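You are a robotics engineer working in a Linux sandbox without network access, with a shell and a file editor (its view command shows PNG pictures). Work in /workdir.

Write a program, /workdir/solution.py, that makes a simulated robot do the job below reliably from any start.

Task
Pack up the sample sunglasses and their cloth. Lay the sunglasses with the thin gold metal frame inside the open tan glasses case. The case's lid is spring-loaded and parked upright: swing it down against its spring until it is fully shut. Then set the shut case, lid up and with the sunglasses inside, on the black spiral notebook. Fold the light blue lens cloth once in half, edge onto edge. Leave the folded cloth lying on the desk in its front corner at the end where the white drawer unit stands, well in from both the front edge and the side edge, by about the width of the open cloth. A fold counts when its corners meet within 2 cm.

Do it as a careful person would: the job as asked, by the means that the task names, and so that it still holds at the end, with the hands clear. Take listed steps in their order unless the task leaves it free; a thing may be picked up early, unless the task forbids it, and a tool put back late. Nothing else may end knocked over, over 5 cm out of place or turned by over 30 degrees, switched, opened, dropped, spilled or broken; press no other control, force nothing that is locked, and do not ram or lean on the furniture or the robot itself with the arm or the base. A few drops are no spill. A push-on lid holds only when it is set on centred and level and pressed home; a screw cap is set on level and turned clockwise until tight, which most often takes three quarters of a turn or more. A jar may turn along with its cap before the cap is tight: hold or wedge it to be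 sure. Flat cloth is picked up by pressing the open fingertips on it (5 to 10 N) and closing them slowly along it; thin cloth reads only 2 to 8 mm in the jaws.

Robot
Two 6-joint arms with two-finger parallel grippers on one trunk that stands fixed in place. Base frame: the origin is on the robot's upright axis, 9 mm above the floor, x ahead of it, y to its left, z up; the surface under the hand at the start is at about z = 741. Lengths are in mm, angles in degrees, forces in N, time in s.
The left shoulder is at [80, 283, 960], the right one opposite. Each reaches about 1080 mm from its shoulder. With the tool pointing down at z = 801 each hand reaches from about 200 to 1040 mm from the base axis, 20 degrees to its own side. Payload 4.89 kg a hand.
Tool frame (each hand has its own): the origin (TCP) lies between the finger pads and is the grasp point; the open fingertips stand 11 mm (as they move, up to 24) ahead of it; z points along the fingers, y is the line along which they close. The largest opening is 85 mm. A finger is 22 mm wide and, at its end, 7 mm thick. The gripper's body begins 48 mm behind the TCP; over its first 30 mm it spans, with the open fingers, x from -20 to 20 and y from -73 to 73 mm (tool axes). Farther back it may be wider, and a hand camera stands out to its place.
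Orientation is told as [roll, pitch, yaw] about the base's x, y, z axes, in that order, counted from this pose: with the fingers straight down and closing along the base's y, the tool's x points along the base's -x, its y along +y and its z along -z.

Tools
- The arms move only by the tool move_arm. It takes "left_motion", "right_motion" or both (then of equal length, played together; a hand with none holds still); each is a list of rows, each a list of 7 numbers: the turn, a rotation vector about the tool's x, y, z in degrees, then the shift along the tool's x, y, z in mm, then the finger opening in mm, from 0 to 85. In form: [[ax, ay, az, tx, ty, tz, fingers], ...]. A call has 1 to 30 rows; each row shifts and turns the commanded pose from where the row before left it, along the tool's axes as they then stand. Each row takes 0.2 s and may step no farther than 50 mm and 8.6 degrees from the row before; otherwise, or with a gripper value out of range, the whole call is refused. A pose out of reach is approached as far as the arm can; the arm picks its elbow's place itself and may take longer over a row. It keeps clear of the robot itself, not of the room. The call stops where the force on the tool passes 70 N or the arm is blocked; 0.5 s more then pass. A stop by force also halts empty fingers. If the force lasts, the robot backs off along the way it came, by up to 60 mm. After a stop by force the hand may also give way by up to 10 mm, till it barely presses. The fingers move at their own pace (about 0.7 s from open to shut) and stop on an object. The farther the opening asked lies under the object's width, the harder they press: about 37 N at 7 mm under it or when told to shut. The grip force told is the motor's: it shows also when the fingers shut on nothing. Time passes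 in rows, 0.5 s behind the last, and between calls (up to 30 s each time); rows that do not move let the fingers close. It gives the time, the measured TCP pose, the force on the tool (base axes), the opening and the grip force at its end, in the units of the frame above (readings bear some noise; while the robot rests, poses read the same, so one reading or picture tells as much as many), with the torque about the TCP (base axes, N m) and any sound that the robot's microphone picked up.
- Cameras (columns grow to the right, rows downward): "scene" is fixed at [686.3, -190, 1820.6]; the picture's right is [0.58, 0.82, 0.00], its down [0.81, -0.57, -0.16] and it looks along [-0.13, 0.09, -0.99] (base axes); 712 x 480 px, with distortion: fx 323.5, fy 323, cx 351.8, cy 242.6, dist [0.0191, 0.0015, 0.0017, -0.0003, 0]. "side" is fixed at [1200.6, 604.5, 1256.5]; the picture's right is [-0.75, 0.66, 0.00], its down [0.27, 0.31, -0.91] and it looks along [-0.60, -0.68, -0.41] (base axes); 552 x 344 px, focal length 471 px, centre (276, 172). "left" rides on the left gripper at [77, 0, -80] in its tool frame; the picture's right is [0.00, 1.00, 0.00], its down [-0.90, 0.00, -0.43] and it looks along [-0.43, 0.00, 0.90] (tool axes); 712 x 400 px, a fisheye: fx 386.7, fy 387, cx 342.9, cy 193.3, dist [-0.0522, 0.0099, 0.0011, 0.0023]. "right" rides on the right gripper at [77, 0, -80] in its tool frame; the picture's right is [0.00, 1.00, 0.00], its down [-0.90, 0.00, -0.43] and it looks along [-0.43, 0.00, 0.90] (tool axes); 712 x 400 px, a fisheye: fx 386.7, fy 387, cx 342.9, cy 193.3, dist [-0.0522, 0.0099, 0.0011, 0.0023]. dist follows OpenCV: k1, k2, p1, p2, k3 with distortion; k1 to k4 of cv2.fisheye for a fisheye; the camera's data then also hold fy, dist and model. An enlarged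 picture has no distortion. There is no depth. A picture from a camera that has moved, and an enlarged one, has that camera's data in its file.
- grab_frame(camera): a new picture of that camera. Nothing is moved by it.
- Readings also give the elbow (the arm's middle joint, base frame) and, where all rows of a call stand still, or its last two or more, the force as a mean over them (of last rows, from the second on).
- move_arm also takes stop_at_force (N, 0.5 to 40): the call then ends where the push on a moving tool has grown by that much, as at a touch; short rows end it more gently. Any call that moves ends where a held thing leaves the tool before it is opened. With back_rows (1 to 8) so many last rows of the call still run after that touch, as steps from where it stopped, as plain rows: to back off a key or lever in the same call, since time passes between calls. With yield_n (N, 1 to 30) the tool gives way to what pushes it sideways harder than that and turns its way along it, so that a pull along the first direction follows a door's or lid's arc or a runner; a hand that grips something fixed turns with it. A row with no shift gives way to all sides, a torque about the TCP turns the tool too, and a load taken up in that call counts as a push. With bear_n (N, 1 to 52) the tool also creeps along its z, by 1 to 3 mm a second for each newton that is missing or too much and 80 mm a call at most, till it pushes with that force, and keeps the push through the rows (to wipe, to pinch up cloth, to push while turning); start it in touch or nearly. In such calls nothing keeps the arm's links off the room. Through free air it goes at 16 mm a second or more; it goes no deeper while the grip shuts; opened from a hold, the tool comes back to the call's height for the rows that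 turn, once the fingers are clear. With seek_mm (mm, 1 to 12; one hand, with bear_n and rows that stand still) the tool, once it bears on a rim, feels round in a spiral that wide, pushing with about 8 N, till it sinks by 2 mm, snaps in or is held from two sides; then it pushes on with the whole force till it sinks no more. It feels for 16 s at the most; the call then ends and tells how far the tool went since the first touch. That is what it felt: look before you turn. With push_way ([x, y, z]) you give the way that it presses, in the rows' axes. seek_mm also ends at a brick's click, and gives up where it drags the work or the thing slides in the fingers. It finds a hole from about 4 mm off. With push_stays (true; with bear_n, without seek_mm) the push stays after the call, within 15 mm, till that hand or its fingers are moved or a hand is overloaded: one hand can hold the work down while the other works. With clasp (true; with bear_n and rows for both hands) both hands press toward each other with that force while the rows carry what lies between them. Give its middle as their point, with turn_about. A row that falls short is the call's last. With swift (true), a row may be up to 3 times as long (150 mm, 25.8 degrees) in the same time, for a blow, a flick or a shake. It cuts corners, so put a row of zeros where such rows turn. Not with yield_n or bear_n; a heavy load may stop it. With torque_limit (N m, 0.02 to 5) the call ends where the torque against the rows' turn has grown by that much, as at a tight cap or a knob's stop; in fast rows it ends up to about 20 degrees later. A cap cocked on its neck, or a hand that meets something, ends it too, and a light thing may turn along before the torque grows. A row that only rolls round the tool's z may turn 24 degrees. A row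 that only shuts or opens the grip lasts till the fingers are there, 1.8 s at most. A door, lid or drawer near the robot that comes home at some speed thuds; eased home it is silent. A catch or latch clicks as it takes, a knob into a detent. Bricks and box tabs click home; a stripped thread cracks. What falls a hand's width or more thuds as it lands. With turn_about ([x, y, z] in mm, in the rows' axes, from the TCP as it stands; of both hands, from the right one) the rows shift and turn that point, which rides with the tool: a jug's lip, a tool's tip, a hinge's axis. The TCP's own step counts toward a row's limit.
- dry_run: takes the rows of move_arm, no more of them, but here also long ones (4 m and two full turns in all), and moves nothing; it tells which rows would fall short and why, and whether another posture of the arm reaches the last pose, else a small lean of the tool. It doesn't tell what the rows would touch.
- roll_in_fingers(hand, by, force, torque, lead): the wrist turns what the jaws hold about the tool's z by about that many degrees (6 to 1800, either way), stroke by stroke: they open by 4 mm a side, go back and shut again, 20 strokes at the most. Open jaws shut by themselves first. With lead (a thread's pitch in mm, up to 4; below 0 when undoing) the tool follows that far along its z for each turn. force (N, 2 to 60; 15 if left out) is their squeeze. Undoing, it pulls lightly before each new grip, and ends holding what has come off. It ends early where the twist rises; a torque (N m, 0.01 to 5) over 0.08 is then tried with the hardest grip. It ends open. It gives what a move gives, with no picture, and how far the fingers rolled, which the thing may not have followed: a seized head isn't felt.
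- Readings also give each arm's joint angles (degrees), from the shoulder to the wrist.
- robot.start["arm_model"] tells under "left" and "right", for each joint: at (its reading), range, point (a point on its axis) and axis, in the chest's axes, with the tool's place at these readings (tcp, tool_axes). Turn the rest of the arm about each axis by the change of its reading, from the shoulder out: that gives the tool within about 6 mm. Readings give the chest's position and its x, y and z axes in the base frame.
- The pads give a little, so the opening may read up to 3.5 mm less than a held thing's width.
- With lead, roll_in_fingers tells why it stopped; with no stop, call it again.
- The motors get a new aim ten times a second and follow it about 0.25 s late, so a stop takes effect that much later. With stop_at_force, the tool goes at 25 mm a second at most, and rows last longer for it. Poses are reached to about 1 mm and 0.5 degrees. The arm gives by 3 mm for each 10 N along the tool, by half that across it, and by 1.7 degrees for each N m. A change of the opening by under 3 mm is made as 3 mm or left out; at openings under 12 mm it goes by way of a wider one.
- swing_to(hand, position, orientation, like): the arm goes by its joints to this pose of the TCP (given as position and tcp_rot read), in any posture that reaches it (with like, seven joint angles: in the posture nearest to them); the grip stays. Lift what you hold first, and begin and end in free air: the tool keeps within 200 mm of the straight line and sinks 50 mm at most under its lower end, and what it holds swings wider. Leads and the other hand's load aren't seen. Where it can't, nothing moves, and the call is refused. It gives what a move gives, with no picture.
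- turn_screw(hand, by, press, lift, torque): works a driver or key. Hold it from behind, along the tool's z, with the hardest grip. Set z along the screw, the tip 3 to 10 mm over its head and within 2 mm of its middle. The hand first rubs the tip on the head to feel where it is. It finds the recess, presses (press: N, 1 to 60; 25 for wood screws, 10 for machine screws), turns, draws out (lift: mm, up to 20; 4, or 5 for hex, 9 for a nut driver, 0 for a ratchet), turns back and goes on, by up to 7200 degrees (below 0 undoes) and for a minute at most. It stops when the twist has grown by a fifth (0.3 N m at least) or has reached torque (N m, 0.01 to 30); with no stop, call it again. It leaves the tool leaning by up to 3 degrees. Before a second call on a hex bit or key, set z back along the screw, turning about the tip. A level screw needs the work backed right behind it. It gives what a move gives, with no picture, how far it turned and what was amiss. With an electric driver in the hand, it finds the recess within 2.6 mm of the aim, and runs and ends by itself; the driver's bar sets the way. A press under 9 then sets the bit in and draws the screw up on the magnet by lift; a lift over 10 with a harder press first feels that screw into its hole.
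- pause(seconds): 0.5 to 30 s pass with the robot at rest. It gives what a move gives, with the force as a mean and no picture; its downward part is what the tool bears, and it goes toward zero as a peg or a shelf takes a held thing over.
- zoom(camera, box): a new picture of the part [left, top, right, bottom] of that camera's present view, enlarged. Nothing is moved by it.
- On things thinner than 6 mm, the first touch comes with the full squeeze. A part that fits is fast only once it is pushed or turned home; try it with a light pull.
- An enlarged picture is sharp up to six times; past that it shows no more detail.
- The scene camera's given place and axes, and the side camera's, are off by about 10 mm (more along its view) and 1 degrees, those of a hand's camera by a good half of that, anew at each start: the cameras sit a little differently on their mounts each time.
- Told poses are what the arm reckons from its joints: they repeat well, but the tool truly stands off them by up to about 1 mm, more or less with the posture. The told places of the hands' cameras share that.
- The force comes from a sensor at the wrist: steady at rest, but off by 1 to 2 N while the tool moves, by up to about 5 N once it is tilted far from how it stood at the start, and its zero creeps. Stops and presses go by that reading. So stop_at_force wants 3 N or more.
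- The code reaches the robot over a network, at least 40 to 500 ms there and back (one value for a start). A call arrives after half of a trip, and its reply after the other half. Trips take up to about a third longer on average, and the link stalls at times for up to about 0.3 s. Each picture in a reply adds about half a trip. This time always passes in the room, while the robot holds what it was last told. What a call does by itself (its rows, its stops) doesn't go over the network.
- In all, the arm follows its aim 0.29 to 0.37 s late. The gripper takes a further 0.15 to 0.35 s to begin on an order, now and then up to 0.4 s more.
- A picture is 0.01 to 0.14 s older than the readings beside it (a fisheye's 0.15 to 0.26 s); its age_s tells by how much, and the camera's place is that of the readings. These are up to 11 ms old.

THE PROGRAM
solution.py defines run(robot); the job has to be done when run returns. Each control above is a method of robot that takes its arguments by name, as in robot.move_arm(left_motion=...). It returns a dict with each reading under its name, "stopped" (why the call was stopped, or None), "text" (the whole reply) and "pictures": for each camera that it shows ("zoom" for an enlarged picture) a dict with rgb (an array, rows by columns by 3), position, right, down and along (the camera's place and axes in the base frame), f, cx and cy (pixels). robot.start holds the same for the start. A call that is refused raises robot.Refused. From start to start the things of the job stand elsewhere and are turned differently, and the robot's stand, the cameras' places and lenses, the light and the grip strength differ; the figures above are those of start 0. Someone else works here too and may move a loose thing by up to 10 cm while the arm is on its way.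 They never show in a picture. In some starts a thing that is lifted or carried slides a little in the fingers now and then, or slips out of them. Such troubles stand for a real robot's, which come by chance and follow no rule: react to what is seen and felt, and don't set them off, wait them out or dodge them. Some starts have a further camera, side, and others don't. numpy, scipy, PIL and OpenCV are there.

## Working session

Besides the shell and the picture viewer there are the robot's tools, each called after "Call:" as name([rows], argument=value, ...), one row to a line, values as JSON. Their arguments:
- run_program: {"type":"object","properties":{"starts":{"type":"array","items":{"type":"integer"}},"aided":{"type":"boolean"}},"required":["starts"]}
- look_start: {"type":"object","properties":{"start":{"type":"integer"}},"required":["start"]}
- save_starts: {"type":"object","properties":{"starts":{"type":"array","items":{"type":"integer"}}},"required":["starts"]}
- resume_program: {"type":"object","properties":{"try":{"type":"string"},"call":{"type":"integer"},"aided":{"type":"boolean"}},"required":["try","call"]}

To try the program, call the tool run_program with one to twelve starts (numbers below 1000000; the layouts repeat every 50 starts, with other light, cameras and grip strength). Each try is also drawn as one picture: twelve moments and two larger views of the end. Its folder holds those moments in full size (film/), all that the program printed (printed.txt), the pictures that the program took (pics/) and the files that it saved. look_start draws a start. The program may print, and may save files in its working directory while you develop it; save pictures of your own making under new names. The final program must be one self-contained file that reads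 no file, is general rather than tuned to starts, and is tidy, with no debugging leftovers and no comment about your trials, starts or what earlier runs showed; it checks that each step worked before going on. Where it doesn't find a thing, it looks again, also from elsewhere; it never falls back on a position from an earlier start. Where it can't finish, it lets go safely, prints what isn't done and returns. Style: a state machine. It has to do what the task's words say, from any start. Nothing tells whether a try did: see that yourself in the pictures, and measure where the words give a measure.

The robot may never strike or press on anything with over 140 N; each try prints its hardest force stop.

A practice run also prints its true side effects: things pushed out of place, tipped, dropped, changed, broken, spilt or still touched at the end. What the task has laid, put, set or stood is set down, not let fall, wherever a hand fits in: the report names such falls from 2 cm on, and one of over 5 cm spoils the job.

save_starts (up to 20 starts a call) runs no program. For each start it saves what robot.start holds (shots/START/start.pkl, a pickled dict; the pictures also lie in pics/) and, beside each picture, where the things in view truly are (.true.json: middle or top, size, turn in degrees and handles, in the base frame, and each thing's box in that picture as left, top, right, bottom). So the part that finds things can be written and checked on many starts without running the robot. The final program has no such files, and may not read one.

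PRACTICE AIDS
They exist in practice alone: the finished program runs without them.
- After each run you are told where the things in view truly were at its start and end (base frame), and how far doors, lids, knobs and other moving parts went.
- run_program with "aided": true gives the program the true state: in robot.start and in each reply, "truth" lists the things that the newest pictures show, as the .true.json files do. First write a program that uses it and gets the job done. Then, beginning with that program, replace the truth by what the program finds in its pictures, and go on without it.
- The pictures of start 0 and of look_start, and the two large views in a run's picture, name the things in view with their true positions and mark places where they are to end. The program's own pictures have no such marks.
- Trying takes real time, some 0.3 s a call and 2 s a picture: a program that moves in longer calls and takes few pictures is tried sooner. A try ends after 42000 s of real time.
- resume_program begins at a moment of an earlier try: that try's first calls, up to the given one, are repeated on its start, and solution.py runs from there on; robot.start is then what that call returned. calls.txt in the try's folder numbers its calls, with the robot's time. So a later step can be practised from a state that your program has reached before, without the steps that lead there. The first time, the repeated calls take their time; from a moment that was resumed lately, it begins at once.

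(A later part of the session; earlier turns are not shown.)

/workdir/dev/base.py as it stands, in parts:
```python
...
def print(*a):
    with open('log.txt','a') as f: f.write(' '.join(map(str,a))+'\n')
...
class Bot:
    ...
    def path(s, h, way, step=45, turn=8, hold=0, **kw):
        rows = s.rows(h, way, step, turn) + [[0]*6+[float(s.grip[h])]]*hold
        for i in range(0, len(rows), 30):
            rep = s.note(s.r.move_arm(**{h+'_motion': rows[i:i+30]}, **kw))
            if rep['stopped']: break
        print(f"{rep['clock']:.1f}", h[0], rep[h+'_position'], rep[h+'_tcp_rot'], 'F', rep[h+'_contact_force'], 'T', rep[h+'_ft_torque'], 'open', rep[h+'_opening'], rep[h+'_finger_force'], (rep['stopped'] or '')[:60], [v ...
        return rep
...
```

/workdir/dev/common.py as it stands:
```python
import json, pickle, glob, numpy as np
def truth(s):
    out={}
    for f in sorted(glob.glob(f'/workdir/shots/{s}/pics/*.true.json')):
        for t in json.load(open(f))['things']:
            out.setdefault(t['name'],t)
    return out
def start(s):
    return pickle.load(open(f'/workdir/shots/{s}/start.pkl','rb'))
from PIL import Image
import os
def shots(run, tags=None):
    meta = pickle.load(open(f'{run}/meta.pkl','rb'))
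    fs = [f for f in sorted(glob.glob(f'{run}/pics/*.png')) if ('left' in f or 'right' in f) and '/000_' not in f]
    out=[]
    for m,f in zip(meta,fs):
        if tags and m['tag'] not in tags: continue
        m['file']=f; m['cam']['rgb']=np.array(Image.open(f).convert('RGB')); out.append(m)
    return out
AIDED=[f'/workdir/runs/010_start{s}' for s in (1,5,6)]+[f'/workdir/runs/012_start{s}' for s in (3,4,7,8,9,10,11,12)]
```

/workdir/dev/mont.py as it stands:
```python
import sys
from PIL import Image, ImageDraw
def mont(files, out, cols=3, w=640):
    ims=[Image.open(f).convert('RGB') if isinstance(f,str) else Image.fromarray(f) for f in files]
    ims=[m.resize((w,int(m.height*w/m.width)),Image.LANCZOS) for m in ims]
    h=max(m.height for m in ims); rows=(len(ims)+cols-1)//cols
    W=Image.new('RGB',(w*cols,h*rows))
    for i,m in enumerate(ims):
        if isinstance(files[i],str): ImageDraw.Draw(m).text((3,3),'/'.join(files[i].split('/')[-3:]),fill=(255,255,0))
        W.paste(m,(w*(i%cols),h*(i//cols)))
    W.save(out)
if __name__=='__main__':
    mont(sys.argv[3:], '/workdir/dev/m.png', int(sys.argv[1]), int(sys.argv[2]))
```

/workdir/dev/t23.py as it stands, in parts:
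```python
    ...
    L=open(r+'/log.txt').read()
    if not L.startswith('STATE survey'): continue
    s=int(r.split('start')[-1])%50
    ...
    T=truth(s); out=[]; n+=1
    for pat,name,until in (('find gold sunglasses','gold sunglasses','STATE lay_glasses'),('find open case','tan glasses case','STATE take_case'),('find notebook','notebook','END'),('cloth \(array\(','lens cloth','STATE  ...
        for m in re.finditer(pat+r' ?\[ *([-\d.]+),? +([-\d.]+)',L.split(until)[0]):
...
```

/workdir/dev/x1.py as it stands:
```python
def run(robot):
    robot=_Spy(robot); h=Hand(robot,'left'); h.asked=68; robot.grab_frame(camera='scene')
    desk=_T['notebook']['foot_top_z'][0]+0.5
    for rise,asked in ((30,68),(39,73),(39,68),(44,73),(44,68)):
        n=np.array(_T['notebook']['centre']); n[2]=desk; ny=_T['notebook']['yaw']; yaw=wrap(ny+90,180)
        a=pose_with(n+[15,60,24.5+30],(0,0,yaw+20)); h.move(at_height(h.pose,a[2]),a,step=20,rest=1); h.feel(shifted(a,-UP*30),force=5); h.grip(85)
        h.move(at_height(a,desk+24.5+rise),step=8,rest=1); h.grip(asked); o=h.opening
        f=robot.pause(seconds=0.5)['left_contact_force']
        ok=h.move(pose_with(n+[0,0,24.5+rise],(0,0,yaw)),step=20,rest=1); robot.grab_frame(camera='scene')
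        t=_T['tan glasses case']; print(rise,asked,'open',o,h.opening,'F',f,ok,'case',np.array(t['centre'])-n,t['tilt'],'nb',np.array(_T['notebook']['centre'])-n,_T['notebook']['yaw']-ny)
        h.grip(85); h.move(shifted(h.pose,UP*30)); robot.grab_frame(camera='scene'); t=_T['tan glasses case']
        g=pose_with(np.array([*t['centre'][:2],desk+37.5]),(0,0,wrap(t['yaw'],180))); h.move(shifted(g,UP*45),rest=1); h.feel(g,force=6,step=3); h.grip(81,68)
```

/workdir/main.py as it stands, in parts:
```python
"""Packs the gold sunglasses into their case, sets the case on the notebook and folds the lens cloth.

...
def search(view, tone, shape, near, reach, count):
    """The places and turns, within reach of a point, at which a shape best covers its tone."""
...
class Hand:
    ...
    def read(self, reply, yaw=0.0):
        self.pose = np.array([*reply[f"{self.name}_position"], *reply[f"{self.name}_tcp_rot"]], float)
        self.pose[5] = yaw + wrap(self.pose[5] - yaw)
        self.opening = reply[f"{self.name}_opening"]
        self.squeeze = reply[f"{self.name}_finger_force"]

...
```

```bash
cd /workdir && for s in 720 704 725; do echo == $s; awk '/STATE take_glasses/{f=1} f' runs/055_start$s/log.txt | cut -c1-175 | grep -v "cal (" | head -75 | tail -56; done
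```

```text
== 720
STATE take_glasses desk 748.4 100 
  35.6 l [596.6, 241.4, 969.6] [0.0, 16.7, -0.4] F [0.5, 1.1, -0.8] open 85.3 0.0  
   pic 8
   find gold sunglasses [547.2 241.8 748.4] 2.0 score 1.00 
   CORRUPT glasses [79.9  4.9  0. ] -2
  38.5 l [597.5, 246.4, 901.0] [-0.1, -0.1, -0.5] F [-0.5, 0.1, 0.4] open 54.3 0.0  
   pic 9
   find gold sunglasses None
STATE check_open_case desk 748.4 100 
  41.1 l [525.7, 400.2, 969.2] [-0.1, 17.2, 0.1] F [0.7, 1.1, -0.7] open 85.3 0.1  
   pic 10
   find open case [474.9 400.2 748.4] -157.9 score 1.00 
   frame None None
   CORRUPT case [-31.8 -50.8   0. ] -13
STATE take_glasses desk 748.4 100 
  43.9 l [678.2, 247.4, 968.9] [0.1, 16.9, 0.1] F [0.3, 1.2, -0.4] open 85.3 0.0  
   pic 11
   find gold sunglasses [548.1 241.6 748.4] 2.1 score 0.93 
  45.9 l [598.2, 241.8, 969.4] [0.1, 16.8, 0.1] F [0.6, 1.4, -0.7] open 85.3 0.0  
   pic 12
   find gold sunglasses [547.3 242.1 748.4] 2.0 score 1.00 
  48.7 l [575.8, 243.0, 901.0] [-0.1, 0.4, 1.9] F [-0.1, 0.7, 0.5] open 54.3 0.0  
   pic 13
   find gold sunglasses [546.9 242.6 748.4] 2.0 score 1.00 
  53.6 l [575.7, 243.9, 815.4] [-0.2, -0.1, 1.9] F [0.3, -0.2, 0.8] open 54.3 0.0 {'stop_at_force': 6} 
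   pic 14
   find gold sunglasses [546.7 243.4 748.4] 2.3 score 0.94 
  55.1 l [575.7, 243.9, 815.4] [0.3, -0.2, 2.4] F [0.1, 0.6, 0.8] open 54.3 0.1  
  60.9 l [576.3, 244.5, 768.6] [-0.1, 0.0, 2.3] F [0.0, -0.2, 1.2] open 54.3 0.4 {'stop_at_force': 3} stopped in row 26 (left hand): the force on the tool changed by as muc
  63.4 l [575.3, 244.7, 776.2] [-0.2, -0.1, 2.4] F [-0.1, -0.2, 0.1] open 54.3 0.0  
  65.9 l [575.5, 244.7, 776.3] [-0.1, 0.4, 2.4] F [0.2, 0.2, 0.5] open 34.3 3.3  
  67.7 l [575.5, 244.7, 776.4] [-0.1, 0.4, 2.4] F [0.2, -0.2, 0.4] open 34.0 17.9  
  69.7 l [575.2, 244.8, 812.0] [-0.1, 0.4, 2.4] F [0.2, 0.1, 0.7] open 34.0 18.3  
STATE lay_glasses desk 749.4 100 Hold(yaw=np.float64(2.027535265861246), roll=0, pitch=0, lens=1, away=-1)
  76.7 l [469.2, 361.3, 815.2] [-9.9, -0.3, 9.4] F [0.1, -0.3, -0.4] open 34.0 18.0  
  78.0 l [469.4, 361.4, 815.2] [-9.9, -0.3, 9.5] F [-0.1, -0.1, -0.7] open 34.0 17.9  
   pic 15
   fit 59 moved [-3.6  9.6] -0.9 score 0.05
STATE find_case_again desk 749.4 100 
  79.9 l [469.1, 361.3, 898.9] [-9.9, -0.3, 9.5] F [-0.4, -0.1, -0.7] open 34.0 17.7  
  82.1 l [465.1, 525.7, 940.3] [-0.1, 17.2, 9.4] F [0.6, 1.0, -0.6] open 34.0 18.2  
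   pic 16
   find open case None
  85.5 l [521.1, 189.2, 939.8] [0.1, 16.7, 9.4] F [-0.1, 1.3, -0.9] open 34.0 17.9  
   pic 17
   find open case None
STUCK no picture shows the open case
  92.7 l [519.8, 189.8, 820.8] [0.1, 16.8, 9.4] F [0.1, 0.7, -0.9] open 34.0 17.8 {'stop_at_force': 4} 
  95.7 l [519.2, 190.2, 784.5] [0.1, 16.7, 9.4] F [0.3, 1.4, -0.6] open 34.0 17.3 {'stop_at_force': 4} stopped in row 12 (left hand): the force on the tool changed by as muc
  97.7 l [519.1, 190.1, 784.5] [0.1, 16.7, 9.4] F [0.5, 1.6, -0.4] open 45.9 0.0  
  100.7 l [519.8, 190.0, 950.0] [0.1, 16.7, 9.4] F [0.1, 1.2, -0.7] open 45.9 0.0  
  101.9 r [481.0, -400.9, 1050.9] [-0.4, -0.2, 0.3] F [0.1, 0.6, 0.2] open 85.3 0.2  
== 704
STATE take_glasses desk 742.9 100 
  33.9 l [455.6, 318.5, 963.4] [-0.3, 17.2, 0.3] F [0.3, -0.8, 0.1] open 85.2 0.1  
   pic 8
   find gold sunglasses [404.7 318.7 742.9] -48.1 score 0.94 
   CORRUPT glasses [-40.2  44.5   0. ] -14
  37.6 l [351.5, 390.0, 895.3] [0.3, 0.2, -62.8] F [0.4, -0.4, 0.0] open 54.4 0.0  
   pic 9
   find gold sunglasses [404.4 320.9 742.9] -48.0 score 0.90 
STATE check_open_case desk 742.9 100 
  41.0 l [631.1, 247.9, 963.0] [-0.2, 17.0, 0.2] F [-0.6, -0.1, 0.3] open 85.2 0.1  
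   pic 10
   find open case [580.6 246.3 742.9] -145.4 score 1.00 
   frame None None
   CORRUPT case [ 53.3 -84.6   0. ] -6
STATE take_glasses desk 742.9 100 
  43.7 l [415.4, 362.7, 964.8] [-0.1, 17.1, -0.2] F [-0.9, -0.9, 0.5] open 85.2 0.1  
   pic 11
   find gold sunglasses [404.4 319.5 742.9] -48.0 score 0.99 
  45.5 l [454.8, 320.3, 964.1] [-0.1, 17.1, -0.2] F [-0.9, -0.4, 0.2] open 85.2 0.1  
   pic 12
   find gold sunglasses [405.1 318.8 742.9] -48.2 score 0.96 
  48.7 l [386.5, 340.1, 894.1] [0.1, 0.3, -48.0] F [0.3, -0.2, 0.3] open 54.4 0.1  
   pic 13
   find gold sunglasses [404.3 320.1 742.9] -47.9 score 0.96 
  53.4 l [384.2, 341.4, 810.7] [0.0, -0.2, -48.0] F [0.4, -0.1, 0.1] open 54.4 0.1 {'stop_at_force': 6} 
   pic 14
   find gold sunglasses [404.1 320.6 742.9] -47.4 score 0.90 
  54.5 l [385.1, 342.1, 809.6] [0.0, -0.2, -47.5] F [0.0, 0.2, 0.0] open 54.4 0.1  
  60.1 l [384.9, 342.3, 763.1] [0.0, 0.3, -47.5] F [0.1, 0.3, 0.2] open 54.4 0.1 {'stop_at_force': 3} stopped in row 25 (left hand): the force on the tool changed by as muc
  62.6 l [384.4, 341.8, 770.8] [0.0, 0.3, -47.5] F [-0.1, 0.2, -0.5] open 54.4 0.0  
  65.6 l [384.3, 341.8, 771.0] [0.0, -0.2, -47.0] F [0.0, 0.0, 0.1] open 35.2 18.2  
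  67.5 l [384.1, 342.0, 807.2] [0.0, -0.2, -47.0] F [-0.1, -0.2, -0.9] open 35.2 17.6  
STATE lay_glasses desk 743.9 100 Hold(yaw=np.float64(-48.20807397973863), roll=0, pitch=0, lens=-1, away=-1)
  72.7 l [603.9, 153.7, 808.2] [-9.7, 0.0, 29.2] F [-0.5, 0.7, 0.1] open 35.2 17.9  
   pic 15
   fit 55 moved [-3.6  9.4] 0.5 score 0.32
STATE find_case_again desk 743.9 100 
  74.3 l [603.7, 153.7, 893.7] [-9.7, 0.0, 29.2] F [0.0, 0.4, -0.7] open 35.2 17.9  
  76.5 l [594.9, 334.3, 935.0] [0.1, 17.0, 29.2] F [-0.4, 0.1, 0.4] open 35.2 17.7  
   pic 16
   find open case [611.7 200.7 743.9] -141.8 score 0.35 
  79.6 l [760.0, 37.9, 935.9] [0.0, 16.9, 29.2] F [-0.4, 0.0, 0.3] open 35.6 18.4  
   pic 17
   find open case [615.1 195.3 743.9] 38.2 score 0.36 
STUCK no picture shows the open case
  86.5 l [759.7, 37.3, 820.2] [0.1, 16.9, 29.2] F [-0.6, 0.1, 1.3] open 35.6 17.7 {'stop_at_force': 4} 
  89.3 l [760.1, 37.2, 787.2] [0.1, 16.9, 29.2] F [-0.6, 0.0, 0.2] open 35.6 18.5 {'stop_at_force': 4} stopped in row 11 (left hand): the force on the tool changed by as muc
  91.2 l [760.2, 37.3, 787.6] [0.0, 16.9, 29.2] F [-0.4, -0.1, 0.4] open 47.2 0.0  
  94.1 l [759.6, 37.8, 944.2] [0.1, 16.9, 29.2] F [-0.1, -0.5, 0.6] open 47.2 0.0  
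  95.0 r [480.7, -399.6, 1049.9] [0.0, -0.1, 0.0] F [0.9, 0.7, -0.1] open 85.2 0.1  
== 725
   dry left hand would fall short: row 2, 3 (row 2: the arm would meet the robot's body; short by 69.0 mm and 0.0 degrees; another posture of the arm reaches
   dry left hand would fall short: row 1, 2, 3 (row 1: the arm would meet the robot's body; short by 32.0 mm and 3.0 degrees; no clear posture reaches the la
   dry left hand would fall short: row 1, 2, 3 (row 1: the arm would meet the robot's body; short by 51.0 mm and 6.0 degrees; no clear posture reaches the la
   dry left hand would fall short: row 1, 2, 3 (row 1: the arm would meet the robot's body; short by 7.0 mm and 1.0 degrees; no clear posture reaches the las
   dry left hand would fall short: row 2, 3 (row 2: the arm would meet the robot's body; short by 68.0 mm and 0.0 degrees; another posture of the arm reaches
   dry left hand would fall short: row 1, 2, 3 (row 1: the arm would meet the robot's body; short by 23.0 mm and 3.0 degrees; another posture of the arm reac
  55.6 l [531.1, 150.3, 909.3] [0.2, 11.9, 0.8] F [0.1, -0.1, -0.1] open 54.5 0.1  
   pic 12
   find gold sunglasses [491.7 150.  758.6] -179.3 score 1.00 
  61.0 l [531.4, 150.4, 823.8] [-0.2, 12.2, 0.7] F [0.2, -0.3, 0.6] open 54.5 0.1 {'stop_at_force': 6} 
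   pic 13
   find gold sunglasses [491.8 149.7 758.6] -179.3 score 0.98 
  62.8 l [531.3, 150.4, 824.0] [0.2, 11.9, 0.8] F [-0.4, -0.4, 0.5] open 54.5 0.0  
  68.4 l [522.6, 150.3, 780.8] [0.1, 11.9, 0.8] F [0.5, -0.2, 1.0] open 54.5 0.1 {'stop_at_force': 3} stopped in row 24 (left hand): the force on the tool changed by as muc
  71.1 l [522.6, 150.0, 785.7] [-0.2, 12.2, 0.2] F [0.4, -0.4, 0.3] open 54.5 0.0  
  74.8 l [522.6, 150.1, 785.8] [-0.2, 12.2, 0.2] F [0.3, -0.2, 0.4] open 35.6 17.4  
  77.0 l [522.6, 150.1, 821.6] [-0.2, 12.2, 0.2] F [0.3, -0.2, -0.6] open 35.6 17.3  
STATE lay_glasses desk 759.7 100 Hold(yaw=np.float64(0.5385554775281207), roll=0, pitch=12, lens=1, away=-1)
  84.3 l [357.0, 397.7, 822.8] [-10.0, 11.9, 25.0] F [0.5, 0.1, -0.1] open 35.2 17.5  
  86.5 l [305.6, 367.6, 822.5] [-10.0, 11.9, 25.0] F [0.2, -0.1, 0.2] open 35.2 16.9  
   pic 14
   fit 62 moved [  1.8 -10.2] 2.1 score 0.06
STATE find_case_again desk 759.7 100 
  88.7 l [305.5, 367.7, 910.2] [-10.0, 12.0, 25.0] F [0.1, -0.4, -0.2] open 35.2 17.4  
  91.1 l [249.7, 520.0, 949.7] [-0.2, 16.9, 25.3] F [0.1, -0.9, 0.5] open 35.2 19.4  
   pic 15
   find open case [281.2 304.  759.7] -119.0 score 1.00 
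STATE lay_glasses desk 759.7 100 Hold(yaw=np.float64(0.5385554775281207), roll=0, pitch=12, lens=1, away=-1)
   dry left hand would fall short: row 11, 12, 13, 14, 15, 16, 17 (row 11: the arm would meet the robot's body; short by 14.0 mm and 2.0 degrees; no clear po
   dry left hand would fall short: row 8, 9, 10, 11, 12, 13, 14, 15 (row 8: the arm would meet the robot's body; short by 14.0 mm and 3.0 degrees; no clear p
   dry left hand would fall short: row 11, 12, 13, 14, 15, 16, 17, 18, 19, 20, 21, 22 (row 11: the arm would meet the robot's body; short by 9.0 mm and 0.0 d
   dry left hand would fall short: row 17, 18, 19, 20, 21 (row 17: the arm would meet the robot's body; short by 10.0 mm and 0.0 degrees; no clear posture re
   dry left hand would fall short: row 9, 10, 11, 12, 13, 14, 15, 16, 17, 18, 19, 20, 21, 22 (row 9: the arm would meet the robot's body; short by 5.0 mm and
   dry left hand would fall short: row 16, 17, 18, 19, 20, 21, 22 (row 16: the arm would meet the robot's body; short by 5.0 mm and 0.0 degrees; no clear pos
   dry left hand would fall short: row 18, 19, 20, 21, 22 (row 18: the arm would meet the robot's body; short by 9.0 mm and 0.0 degrees; no clear posture rea
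   dry left hand would fall short: row 13, 14, 15, 16, 17, 18, 19, 20, 21, 22 (row 13: the arm would meet the robot's body; short by 5.0 mm and 0.0 degrees; 
   dry left hand would fall short: row 19, 20, 21, 22 (row 19: the arm would meet the robot's body; short by 23.0 mm and 0.0 degrees; no clear posture reache
   dry left hand would fall short: row 5, 6, 7, 8, 9, 10, 11, 12, 13, 14 (row 5: the arm would meet the robot's body; short by 8.0 mm and 1.0 degrees; no cle
   dry left hand would fall short: row 20, 21, 22 (row 20: the arm would meet the robot's body; short by 11.0 mm and 0.0 degrees; no clear posture reaches th
   dry left hand would fall short: row 6, 7, 8, 9, 10, 11, 12, 13, 14, 15, 16, 17, 18, 19, 20, 21, 22 (row 6: the arm would meet the robot's body; short by 2
   dry left hand would fall short: row 20, 21, 22 (row 20: the arm would meet the robot's body; short by 9.0 mm and 0.0 degrees; no clear posture reaches the
   dry left hand would fall short: row 9, 10, 11, 12, 13, 14, 15, 16, 17, 18, 19, 20, 21, 22 (row 9: the arm would meet the robot's body; short by 18.0 mm an
   dry left hand would fall short: row 15, 16, 17, 18, 19, 20, 21, 22 (row 15: the arm would meet the robot's body; short by 5.0 mm and 0.0 degrees; no clear
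   dry left hand would fall short: row 15, 16, 17, 18, 19, 20, 21, 22 (row 15: the arm would meet the robot's body; short by 8.0 mm and 0.0 degrees; no clear
  103.5 l [250.2, 519.3, 889.8] [-0.2, 16.9, 25.3] F [0.4, -0.1, 0.6] open 35.2 18.6 {'stop_at_force': 3} 
  110.4 l [251.1, 519.6, 830.2] [-0.3, 16.9, 25.3] F [0.3, -0.1, 0.5] open 35.2 18.8 {'stop_at_force': 3} 
  117.7 l [251.4, 520.5, 771.7] [-0.3, 16.9, 25.3] F [0.0, -0.5, 0.6] open 34.8 18.1 {'stop_at_force': 3} stopped in row 30 (left hand): the force on the tool changed by as mu
STATE free_left_hand desk 759.7 100 
  119.6 l [251.9, 520.2, 771.8] [-0.2, 16.9, 25.3] F [-0.1, -0.3, 0.7] open 44.8 0.1  
      SOUND ['thud, thud'] False
  121.8 l [261.0, 524.3, 805.3] [-0.2, 16.9, 25.3] F [0.1, -0.2, 0.2] open 44.8 0.0  
  123.4 l [274.0, 530.6, 853.0] [-0.2, 16.8, 25.3] F [0.0, -0.6, 0.4] open 44.8 0.0  
STATE check_open_case desk 759.7 100 
  124.9 l [273.7, 530.0, 909.6] [-0.2, 16.8, 25.3] F [0.2, -0.7, 0.5] open 44.8 0.1  
  127.7 l [330.6, 304.1, 980.8] [0.0, 17.1, -0.2] F [0.1, -0.5, 0.5] open 84.8 0.1  
   pic 16
```

View /workdir/runs/055_start720/film.png

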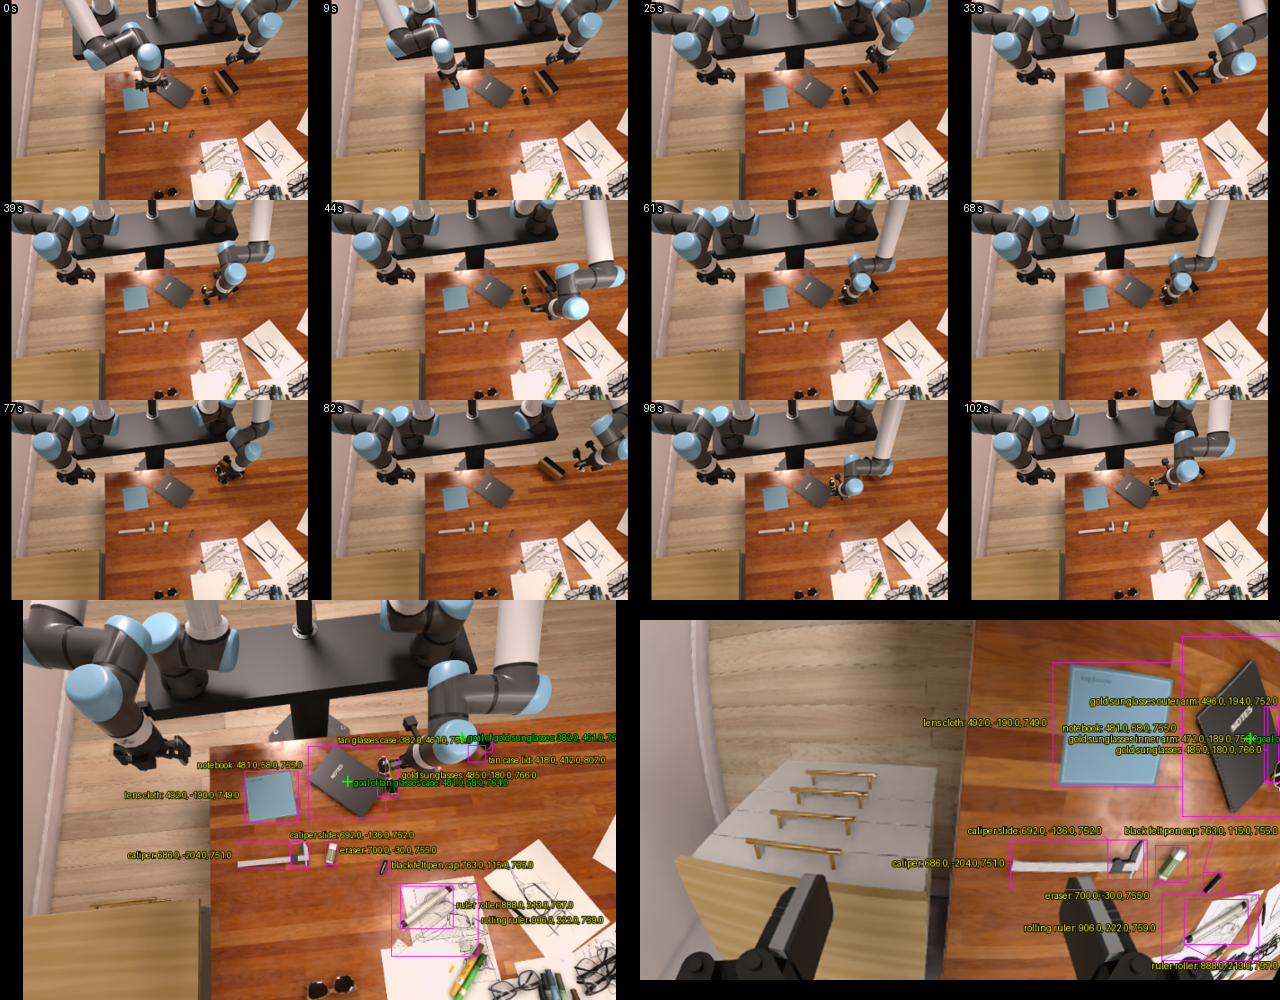

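```bash
cd /workdir && ls runs | wc -l; ls runs/054_start611 runs/054_start611/pics | head -30; head -c 600 runs/054_start611/printed.txt; cat dev/lib.py | head -60; ls shots | wc -l; ls dev
```

```text
194
runs/054_start611:
calls.txt
film
film.png
log.txt
meta.pkl
pics
printed.txt
solution.py

runs/054_start611/pics:
000_left.json
000_left.png
000_right.json
000_right.png
000_scene.json
000_scene.png
000_side.json
000_side.png
002_right.json
002_right.png
005_right.json
005_right.png
007_right.json
007_right.png
011_left.json
011_left.png
014_left.json
014_left.png
016_left.json
import sys, glob, time
sys.path.insert(0,'/workdir/dev')
from common import *
from mont import mont
exec(compile(open('/workdir/main.py').read(), '/workdir/main.py', 'exec'))
np.set_printoptions(precision=2, suppress=True, linewidth=200)
def mkview(m, mount=np.zeros(6)):
    return View(m['cam'], np.array([*m['pos'],*m['rot']]), m['opening'], mount)
def startviews(S=range(40), hands=('left','right')):
    for s in S:
        st=start(s); T=truth(s)
        for h in hands:
            v=View(st['pictures'][h], np.array([*st[h+'_position'],*st[h+'_tcp_rot']]), 85, np.zeros(6))
            yield f'{s}{h[0]}', v, T, T['notebook']['foot_top_z'][0]
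def runviews(tags=None, runs=AIDED, hands=('left','right')):
    cal=pickle.load(open('/workdir/dev/cal.pkl','rb'))
    for run in runs:
        for m in shots(run,tags):
            if m['hand'] not in hands: continue
            mount,z=cal[run,m['hand']]
            yield run.split('start')[-1]+m['hand'][0]+'_'+m['tag'], mkview(m,mount), m['truth'], z
def metaviews(runs, tags=None, hands=('left','right')):
    for run in runs:
        for i,m in enumerate(shots(run)):
            if m['hand'] in hands and (not tags or m['tag'] in tags):
                yield run.split('/')[-1].replace('_start','s')+'#%d'%i+m['hand'][0]+'_'+m['tag'], mkview(m,m['mount']), m['truth'], m['desk']
40
base.py
build.sh
cal.pkl
cdrops.py
cl.sh
common.py
cp.py
crop.py
d1.py
d2.py
drops.py
e1.py
e2.py
e3.py
e4.py
e5.py
e6.py
e7.py
ed.py
fallen.pkl
gdrops.py
hooks.py
kdrops.py
last.sh
lib.py
m.png
m2.png
m_scene.png
mkres2.py
mkresume.py
mont.py
moved.py
pos.py
rep.py
scores.py
src_bak_044
stop_lid.py
stuck.py
t1.py
t10.py
t11.py
t12.py
t13.py
t14.py
t15.py
t16.py
t17.py
t18.py
t19.py
t2.py
t20.py
t21.pkl
t21.py
t22.py
t23.py
t24.py
t25.py
t3.py
t4.py
t5.py
t6.py
t7.py
t8.py
t9.py
t_f.py
t_g.py
t_h.py
t_i.py
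t_j.py
t_k.py
t_l.py
t_m.py
x1.py
x2.py
xr.py
```

```bash
cd /workdir && cat dev/common.py | head -50; python3 - <<'E'
import glob,re,sys,numpy as np
sys.path.insert(0,'dev')
from common import *
# compare the first found places of each try with the layout's (pairwise distances, so the stand's offset cancels)
rows=[]
for f in sorted(glob.glob('runs/*/log.txt')):
    t=open(f).read()
    if 'CORRUPT' in t or not t.lstrip().startswith('STATE survey'): continue
    s=int(f.split('start')[1].split('/')[0])%50
    T=truth(s); got={}
    for k,n in (('find gold sunglasses','gold sunglasses'),('find open case','tan glasses case'),('find notebook','notebook'),('cloth \(array\(','lens cloth')):
        m=re.search(k+r' ?\[([^\]]*)\]',t)
        if m: got[n]=np.array([float(x) for x in m.group(1).replace(',',' ').split()])[:2]
    ns=list(got); e=max([abs(np.linalg.norm(got[a]-got[b])-np.linalg.norm(np.subtract(T[a]['centre'],T[b]['centre'])[:2])) for a in ns for b in ns] or [0])
    rows.append((round(e,1),f,len(ns)))
print(len(rows)); print(sorted(rows)[-8:])
E
```

```text
import json, pickle, glob, numpy as np
def truth(s):
    out={}
    for f in sorted(glob.glob(f'/workdir/shots/{s}/pics/*.true.json')):
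        for t in json.load(open(f))['things']:
            out.setdefault(t['name'],t)
    return out
def start(s):
    return pickle.load(open(f'/workdir/shots/{s}/start.pkl','rb'))
from PIL import Image
import os
def shots(run, tags=None):
    meta = pickle.load(open(f'{run}/meta.pkl','rb'))
    fs = [f for f in sorted(glob.glob(f'{run}/pics/*.png')) if ('left' in f or 'right' in f) and '/000_' not in f]
    out=[]
    for m,f in zip(meta,fs):
        if tags and m['tag'] not in tags: continue
        m['file']=f; m['cam']['rgb']=np.array(Image.open(f).convert('RGB')); out.append(m)
    return out
AIDED=[f'/workdir/runs/010_start{s}' for s in (1,5,6)]+[f'/workdir/runs/012_start{s}' for s in (3,4,7,8,9,10,11,12)]
139
[(np.float64(6.5), 'runs/031_start3/log.txt', 4), (np.float64(6.5), 'runs/035_start3/log.txt', 4), (np.float64(6.6), 'runs/051_start627/log.txt', 4), (np.float64(6.7), 'runs/020_start19/log.txt', 4), (np.float64(6.7), 'runs/032_start3/log.txt', 4), (np.float64(6.9), 'runs/039_start103/log.txt', 4), (np.float64(7.2), 'runs/044_start430/log.txt', 3), (np.float64(45.2), 'runs/020_start24/log.txt', 4)]<stdin>:11: SyntaxWarning: invalid escape sequence '\('
```

```bash
cd /workdir && head -50 runs/020_start24/log.txt | cut -c1-200; ls -d runs/*start*24 runs/*start*74 2>/dev/null
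```

```text
STATE survey desk 750.0 None 
  3.5 r [458.0, -250.9, 987.7] [0.2, -10.1, 69.7] F [0.1, 0.5, 0.3] open 85.2 0.0  
   pic 0
  9.7 r [474.0, -174.2, 976.1] [0.3, -0.1, -69.8] F [-0.5, -0.2, 0.1] open 85.2 0.0  
   pic 1
  13.9 r [470.5, -189.4, 1170.1] [0.1, 17.3, 0.2] F [-0.6, 0.4, -0.4] open 85.2 0.0  
   pic 2
   cal (array([-3.3, -1.5, -1.5,  0. , -0.2,  0.6]), np.float64(754.7533484966251), 254) true z [755.0, 768.0]
  18.0 r [480.3, -400.7, 1051.1] [-0.3, -0.1, -0.1] F [-0.3, 0.3, 0.1] open 85.2 0.1  
  21.7 l [447.3, 279.5, 987.6] [-0.2, -10.2, 70.1] F [0.6, 0.0, -0.1] open 85.2 0.1  
   pic 3
  27.9 l [464.8, 355.5, 975.3] [-0.5, 0.1, -70.0] F [-0.1, -0.2, -0.1] open 85.2 0.0  
   pic 4
  32.2 l [459.4, 340.1, 1171.5] [-0.1, 16.7, -0.1] F [-0.8, -0.1, -0.1] open 85.2 0.2  
   pic 5
   cal (array([-8.8, -5.4,  5.4, -0.7,  0.2,  0.3]), np.float64(755.4388597487584), 160) true z [755.0, 768.0]
   pic 6
   find gold sunglasses [350.9 161.4 755.1] 110.1 score 0.80 err [ 0.6 -2.3  0.1]
   find open case [511.5 352.1 755.1] -140.3 score 0.96 err [-1.1 -0.5  0.7]
   find notebook [541.5 113.8 755.1] 96.9 score 0.88 err [-3.9 -1.1  0.9]
STATE check_open_case desk 755.1 None 
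  37.0 l [561.5, 352.3, 975.1] [-0.1, 17.2, -0.2] F [-0.9, 0.8, 0.0] open 85.2 0.1  
   pic 7
   find open case [511.2 351.4 755.1] -140.3 score 1.00 err [-0.4 -0.2  0.7]
   find gold sunglasses None
STATE take_glasses desk 755.1 100 
  40.7 l [402.1, 161.4, 975.1] [0.1, 17.1, 0.4] F [-1.0, 0.3, -0.1] open 85.2 0.0  
   pic 8
   find gold sunglasses [350.2 160.5 755.1] 110.2 score 0.99 err [ 0.  -1.3  0.2]
   dry left hand would fall short: row 14 (row 14: the arm would meet the robot's body; short by 4.0 mm and 5.0 degrees; another posture of the arm reaches t
  46.9 l [340.7, 186.9, 907.8] [0.2, 0.2, -69.9] F [0.3, 0.3, 0.0] open 54.2 0.1  
   pic 9
   find gold sunglasses [349.2 161.8 755.1] 110.1 score 0.96 err [ 1.7 -0.8  0.1]
  52.4 l [339.3, 189.5, 821.7] [0.1, -0.5, -69.9] F [0.6, -0.2, 0.7] open 54.2 0.0 {'stop_at_force': 6} 
   pic 10
   find gold sunglasses [348.5 161.6 755.1] 109.7 score 0.93 err [ 1.7 -0.1 -0.3]
  54.4 l [338.4, 188.5, 821.6] [0.2, 0.3, -70.5] F [0.2, 0.0, 0.4] open 54.2 0.0  
  60.4 l [338.8, 188.3, 775.2] [-0.2, 0.1, -70.5] F [0.7, 0.1, 0.4] open 54.2 0.1 {'stop_at_force': 3} stopped in row 26 (left hand): the force on the tool changed by as muc
   cal (array([-9.1, -5.5,  5.2, -0.7,  0.2,  0.4]), np.float64(755.887433863645), 166) true z [755.0, 768.0]
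   cal (array([-4.1, -1.4, -2.3,  0.1, -0.1,  0.6]), np.float64(755.8877852036703), 252) true z [755.0, 768.0]
  63.1 l [339.3, 189.3, 783.7] [-0.3, 0.0, -70.0] F [0.1, 0.0, -0.4] open 54.2 0.0  
  66.5 l [339.1, 189.3, 782.7] [-0.3, 0.1, -70.0] F [0.0, 0.4, 0.1] open 34.4 18.1  
      INHAND gold sunglasses [-30.9  -0.7  11.6] 0 2
  68.8 l [338.8, 189.3, 819.0] [-0.3, 0.1, -70.0] F [0.4, -0.2, -0.2] open 34.4 18.5  
      MOVED gold sunglasses [349. 160. 771.] [348. 160. 808.] 110.0 2 
      INHAND gold sunglasses [-30.7  -1.3  11. ] 0 2
STATE lay_glasses desk 755.9 100 Hold(yaw=np.float64(-69.81975715676163), roll=0, pitch=0, lens=-1, away=-1)
   dry left hand would fall short: row 13 (row 13: the arm would meet the robot's body; short by 5.0 mm and 7.0 degrees; another posture of the arm reaches t
  76.2 l [483.0, 339.1, 820.9] [-10.2, -0.2, 40.1] F [0.8, 0.4, 0.1] open 34.4 17.7  
      MOVED gold sunglasses [348. 160. 808.] [509. 356. 810.] -140.0 11 
runs/020_start24
runs/037_start3024
runs/051_start624
```

```bash
cd /workdir && grep -n "cloth" runs/020_start24/log.txt | cut -c1-200 | head -8; python3 -c "
import sys; sys.path.insert(0,'dev')
from common import *
T=truth(24)
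for n in ('gold sunglasses','tan glasses case','notebook','lens cloth'): print(n,T[n]['centre'],T[n].get('yaw'))"; grep -m3 "cloth (" runs/037_start3024/log.txt runs/051_start624/log.txt | cut -c1-200;  grep -m3 "find" runs/037_start3024/log.txt runs/051_start624/log.txt | cut -c1-200
```

```text
141:   cloth (array([ 549. , -128.3,  755.9]), np.float64(-80.5), array([ 65.3, 149. ]), np.float64(0.76)) TRUE gaps [-147.  -27.    0.] [-147.  -27.    0.] top 0
142:STATE check_cloth desk 755.9 100 
145:   cloth (array([542.5, -86.9, 755.9]), np.float64(10.4), array([150.3, 150.5]), np.float64(0.97)) TRUE gaps [-147.  -27.    0.] [-147.  -27.    0.] top 0
148:   cloth (array([542.4, -86.6, 755.9]), np.float64(10.6), array([150.3, 150.3]), np.float64(0.97)) TRUE gaps [-147.  -27.    0.] [-147.  -27.    0.] top 0
149:STATE slide_cloth desk 755.9 100 
153:      MOVED lens cloth [542. -87. 755.] [ 614. -207.  755.] None None 
155:      MOVED lens cloth [ 614. -207.  755.] [ 734. -340.   12.] None None 
157:STATE check_cloth desk 755.9 100 
gold sunglasses [349.0, 160.0, 771.0] 110.0
tan glasses case [511.0, 351.0, 766.0] -141.0
notebook [543.0, 110.0, 762.0] -174.0
lens cloth [542.0, -87.0, 755.0] None
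runs/037_start3024/log.txt:   cloth (array([539.6, -87.5, 748.1]), np.float64(10.8), array([147.5, 148.2]), np.float64(0.86)) 
runs/037_start3024/log.txt:   cloth (array([541.6, -87.5, 748.1]), np.float64(10.6), array([149.2, 149.5]), np.float64(0.98)) 
runs/037_start3024/log.txt:   cloth (array([531.4, -90.9, 748.1]), np.float64(12.6), array([ 74.2, 149.6]), np.float64(0.97)) 
runs/051_start624/log.txt:   cloth (array([540.4, -87.2, 759.5]), np.float64(10.4), array([147.5, 147.4]), np.float64(0.91)) 
runs/051_start624/log.txt:   cloth (array([542.4, -87.6, 759.5]), np.float64(10.6), array([148.9, 149.2]), np.float64(0.98)) 
runs/051_start624/log.txt:   cloth (array([532.3, -90. , 759.5]), np.float64(11.3), array([ 74. , 149.3]), np.float64(0.97)) 
runs/037_start3024/log.txt:   find gold sunglasses [350.6 159.5 747.1] 109.8 score 0.83 
runs/037_start3024/log.txt:   find open case [510.6 350.8 747.1] -140.2 score 0.99 
runs/037_start3024/log.txt:   find notebook [541.1 112.  747.1] 96.9 score 0.88 
runs/051_start624/log.txt:   find gold sunglasses [351.3 161.1 760.2] 110.3 score 0.80 
runs/051_start624/log.txt:   find open case [511.8 351.3 760.2] -140.4 score 0.97 
runs/051_start624/log.txt:   find notebook [541.3 112.8 760.2] 96.7 score 0.89 
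```

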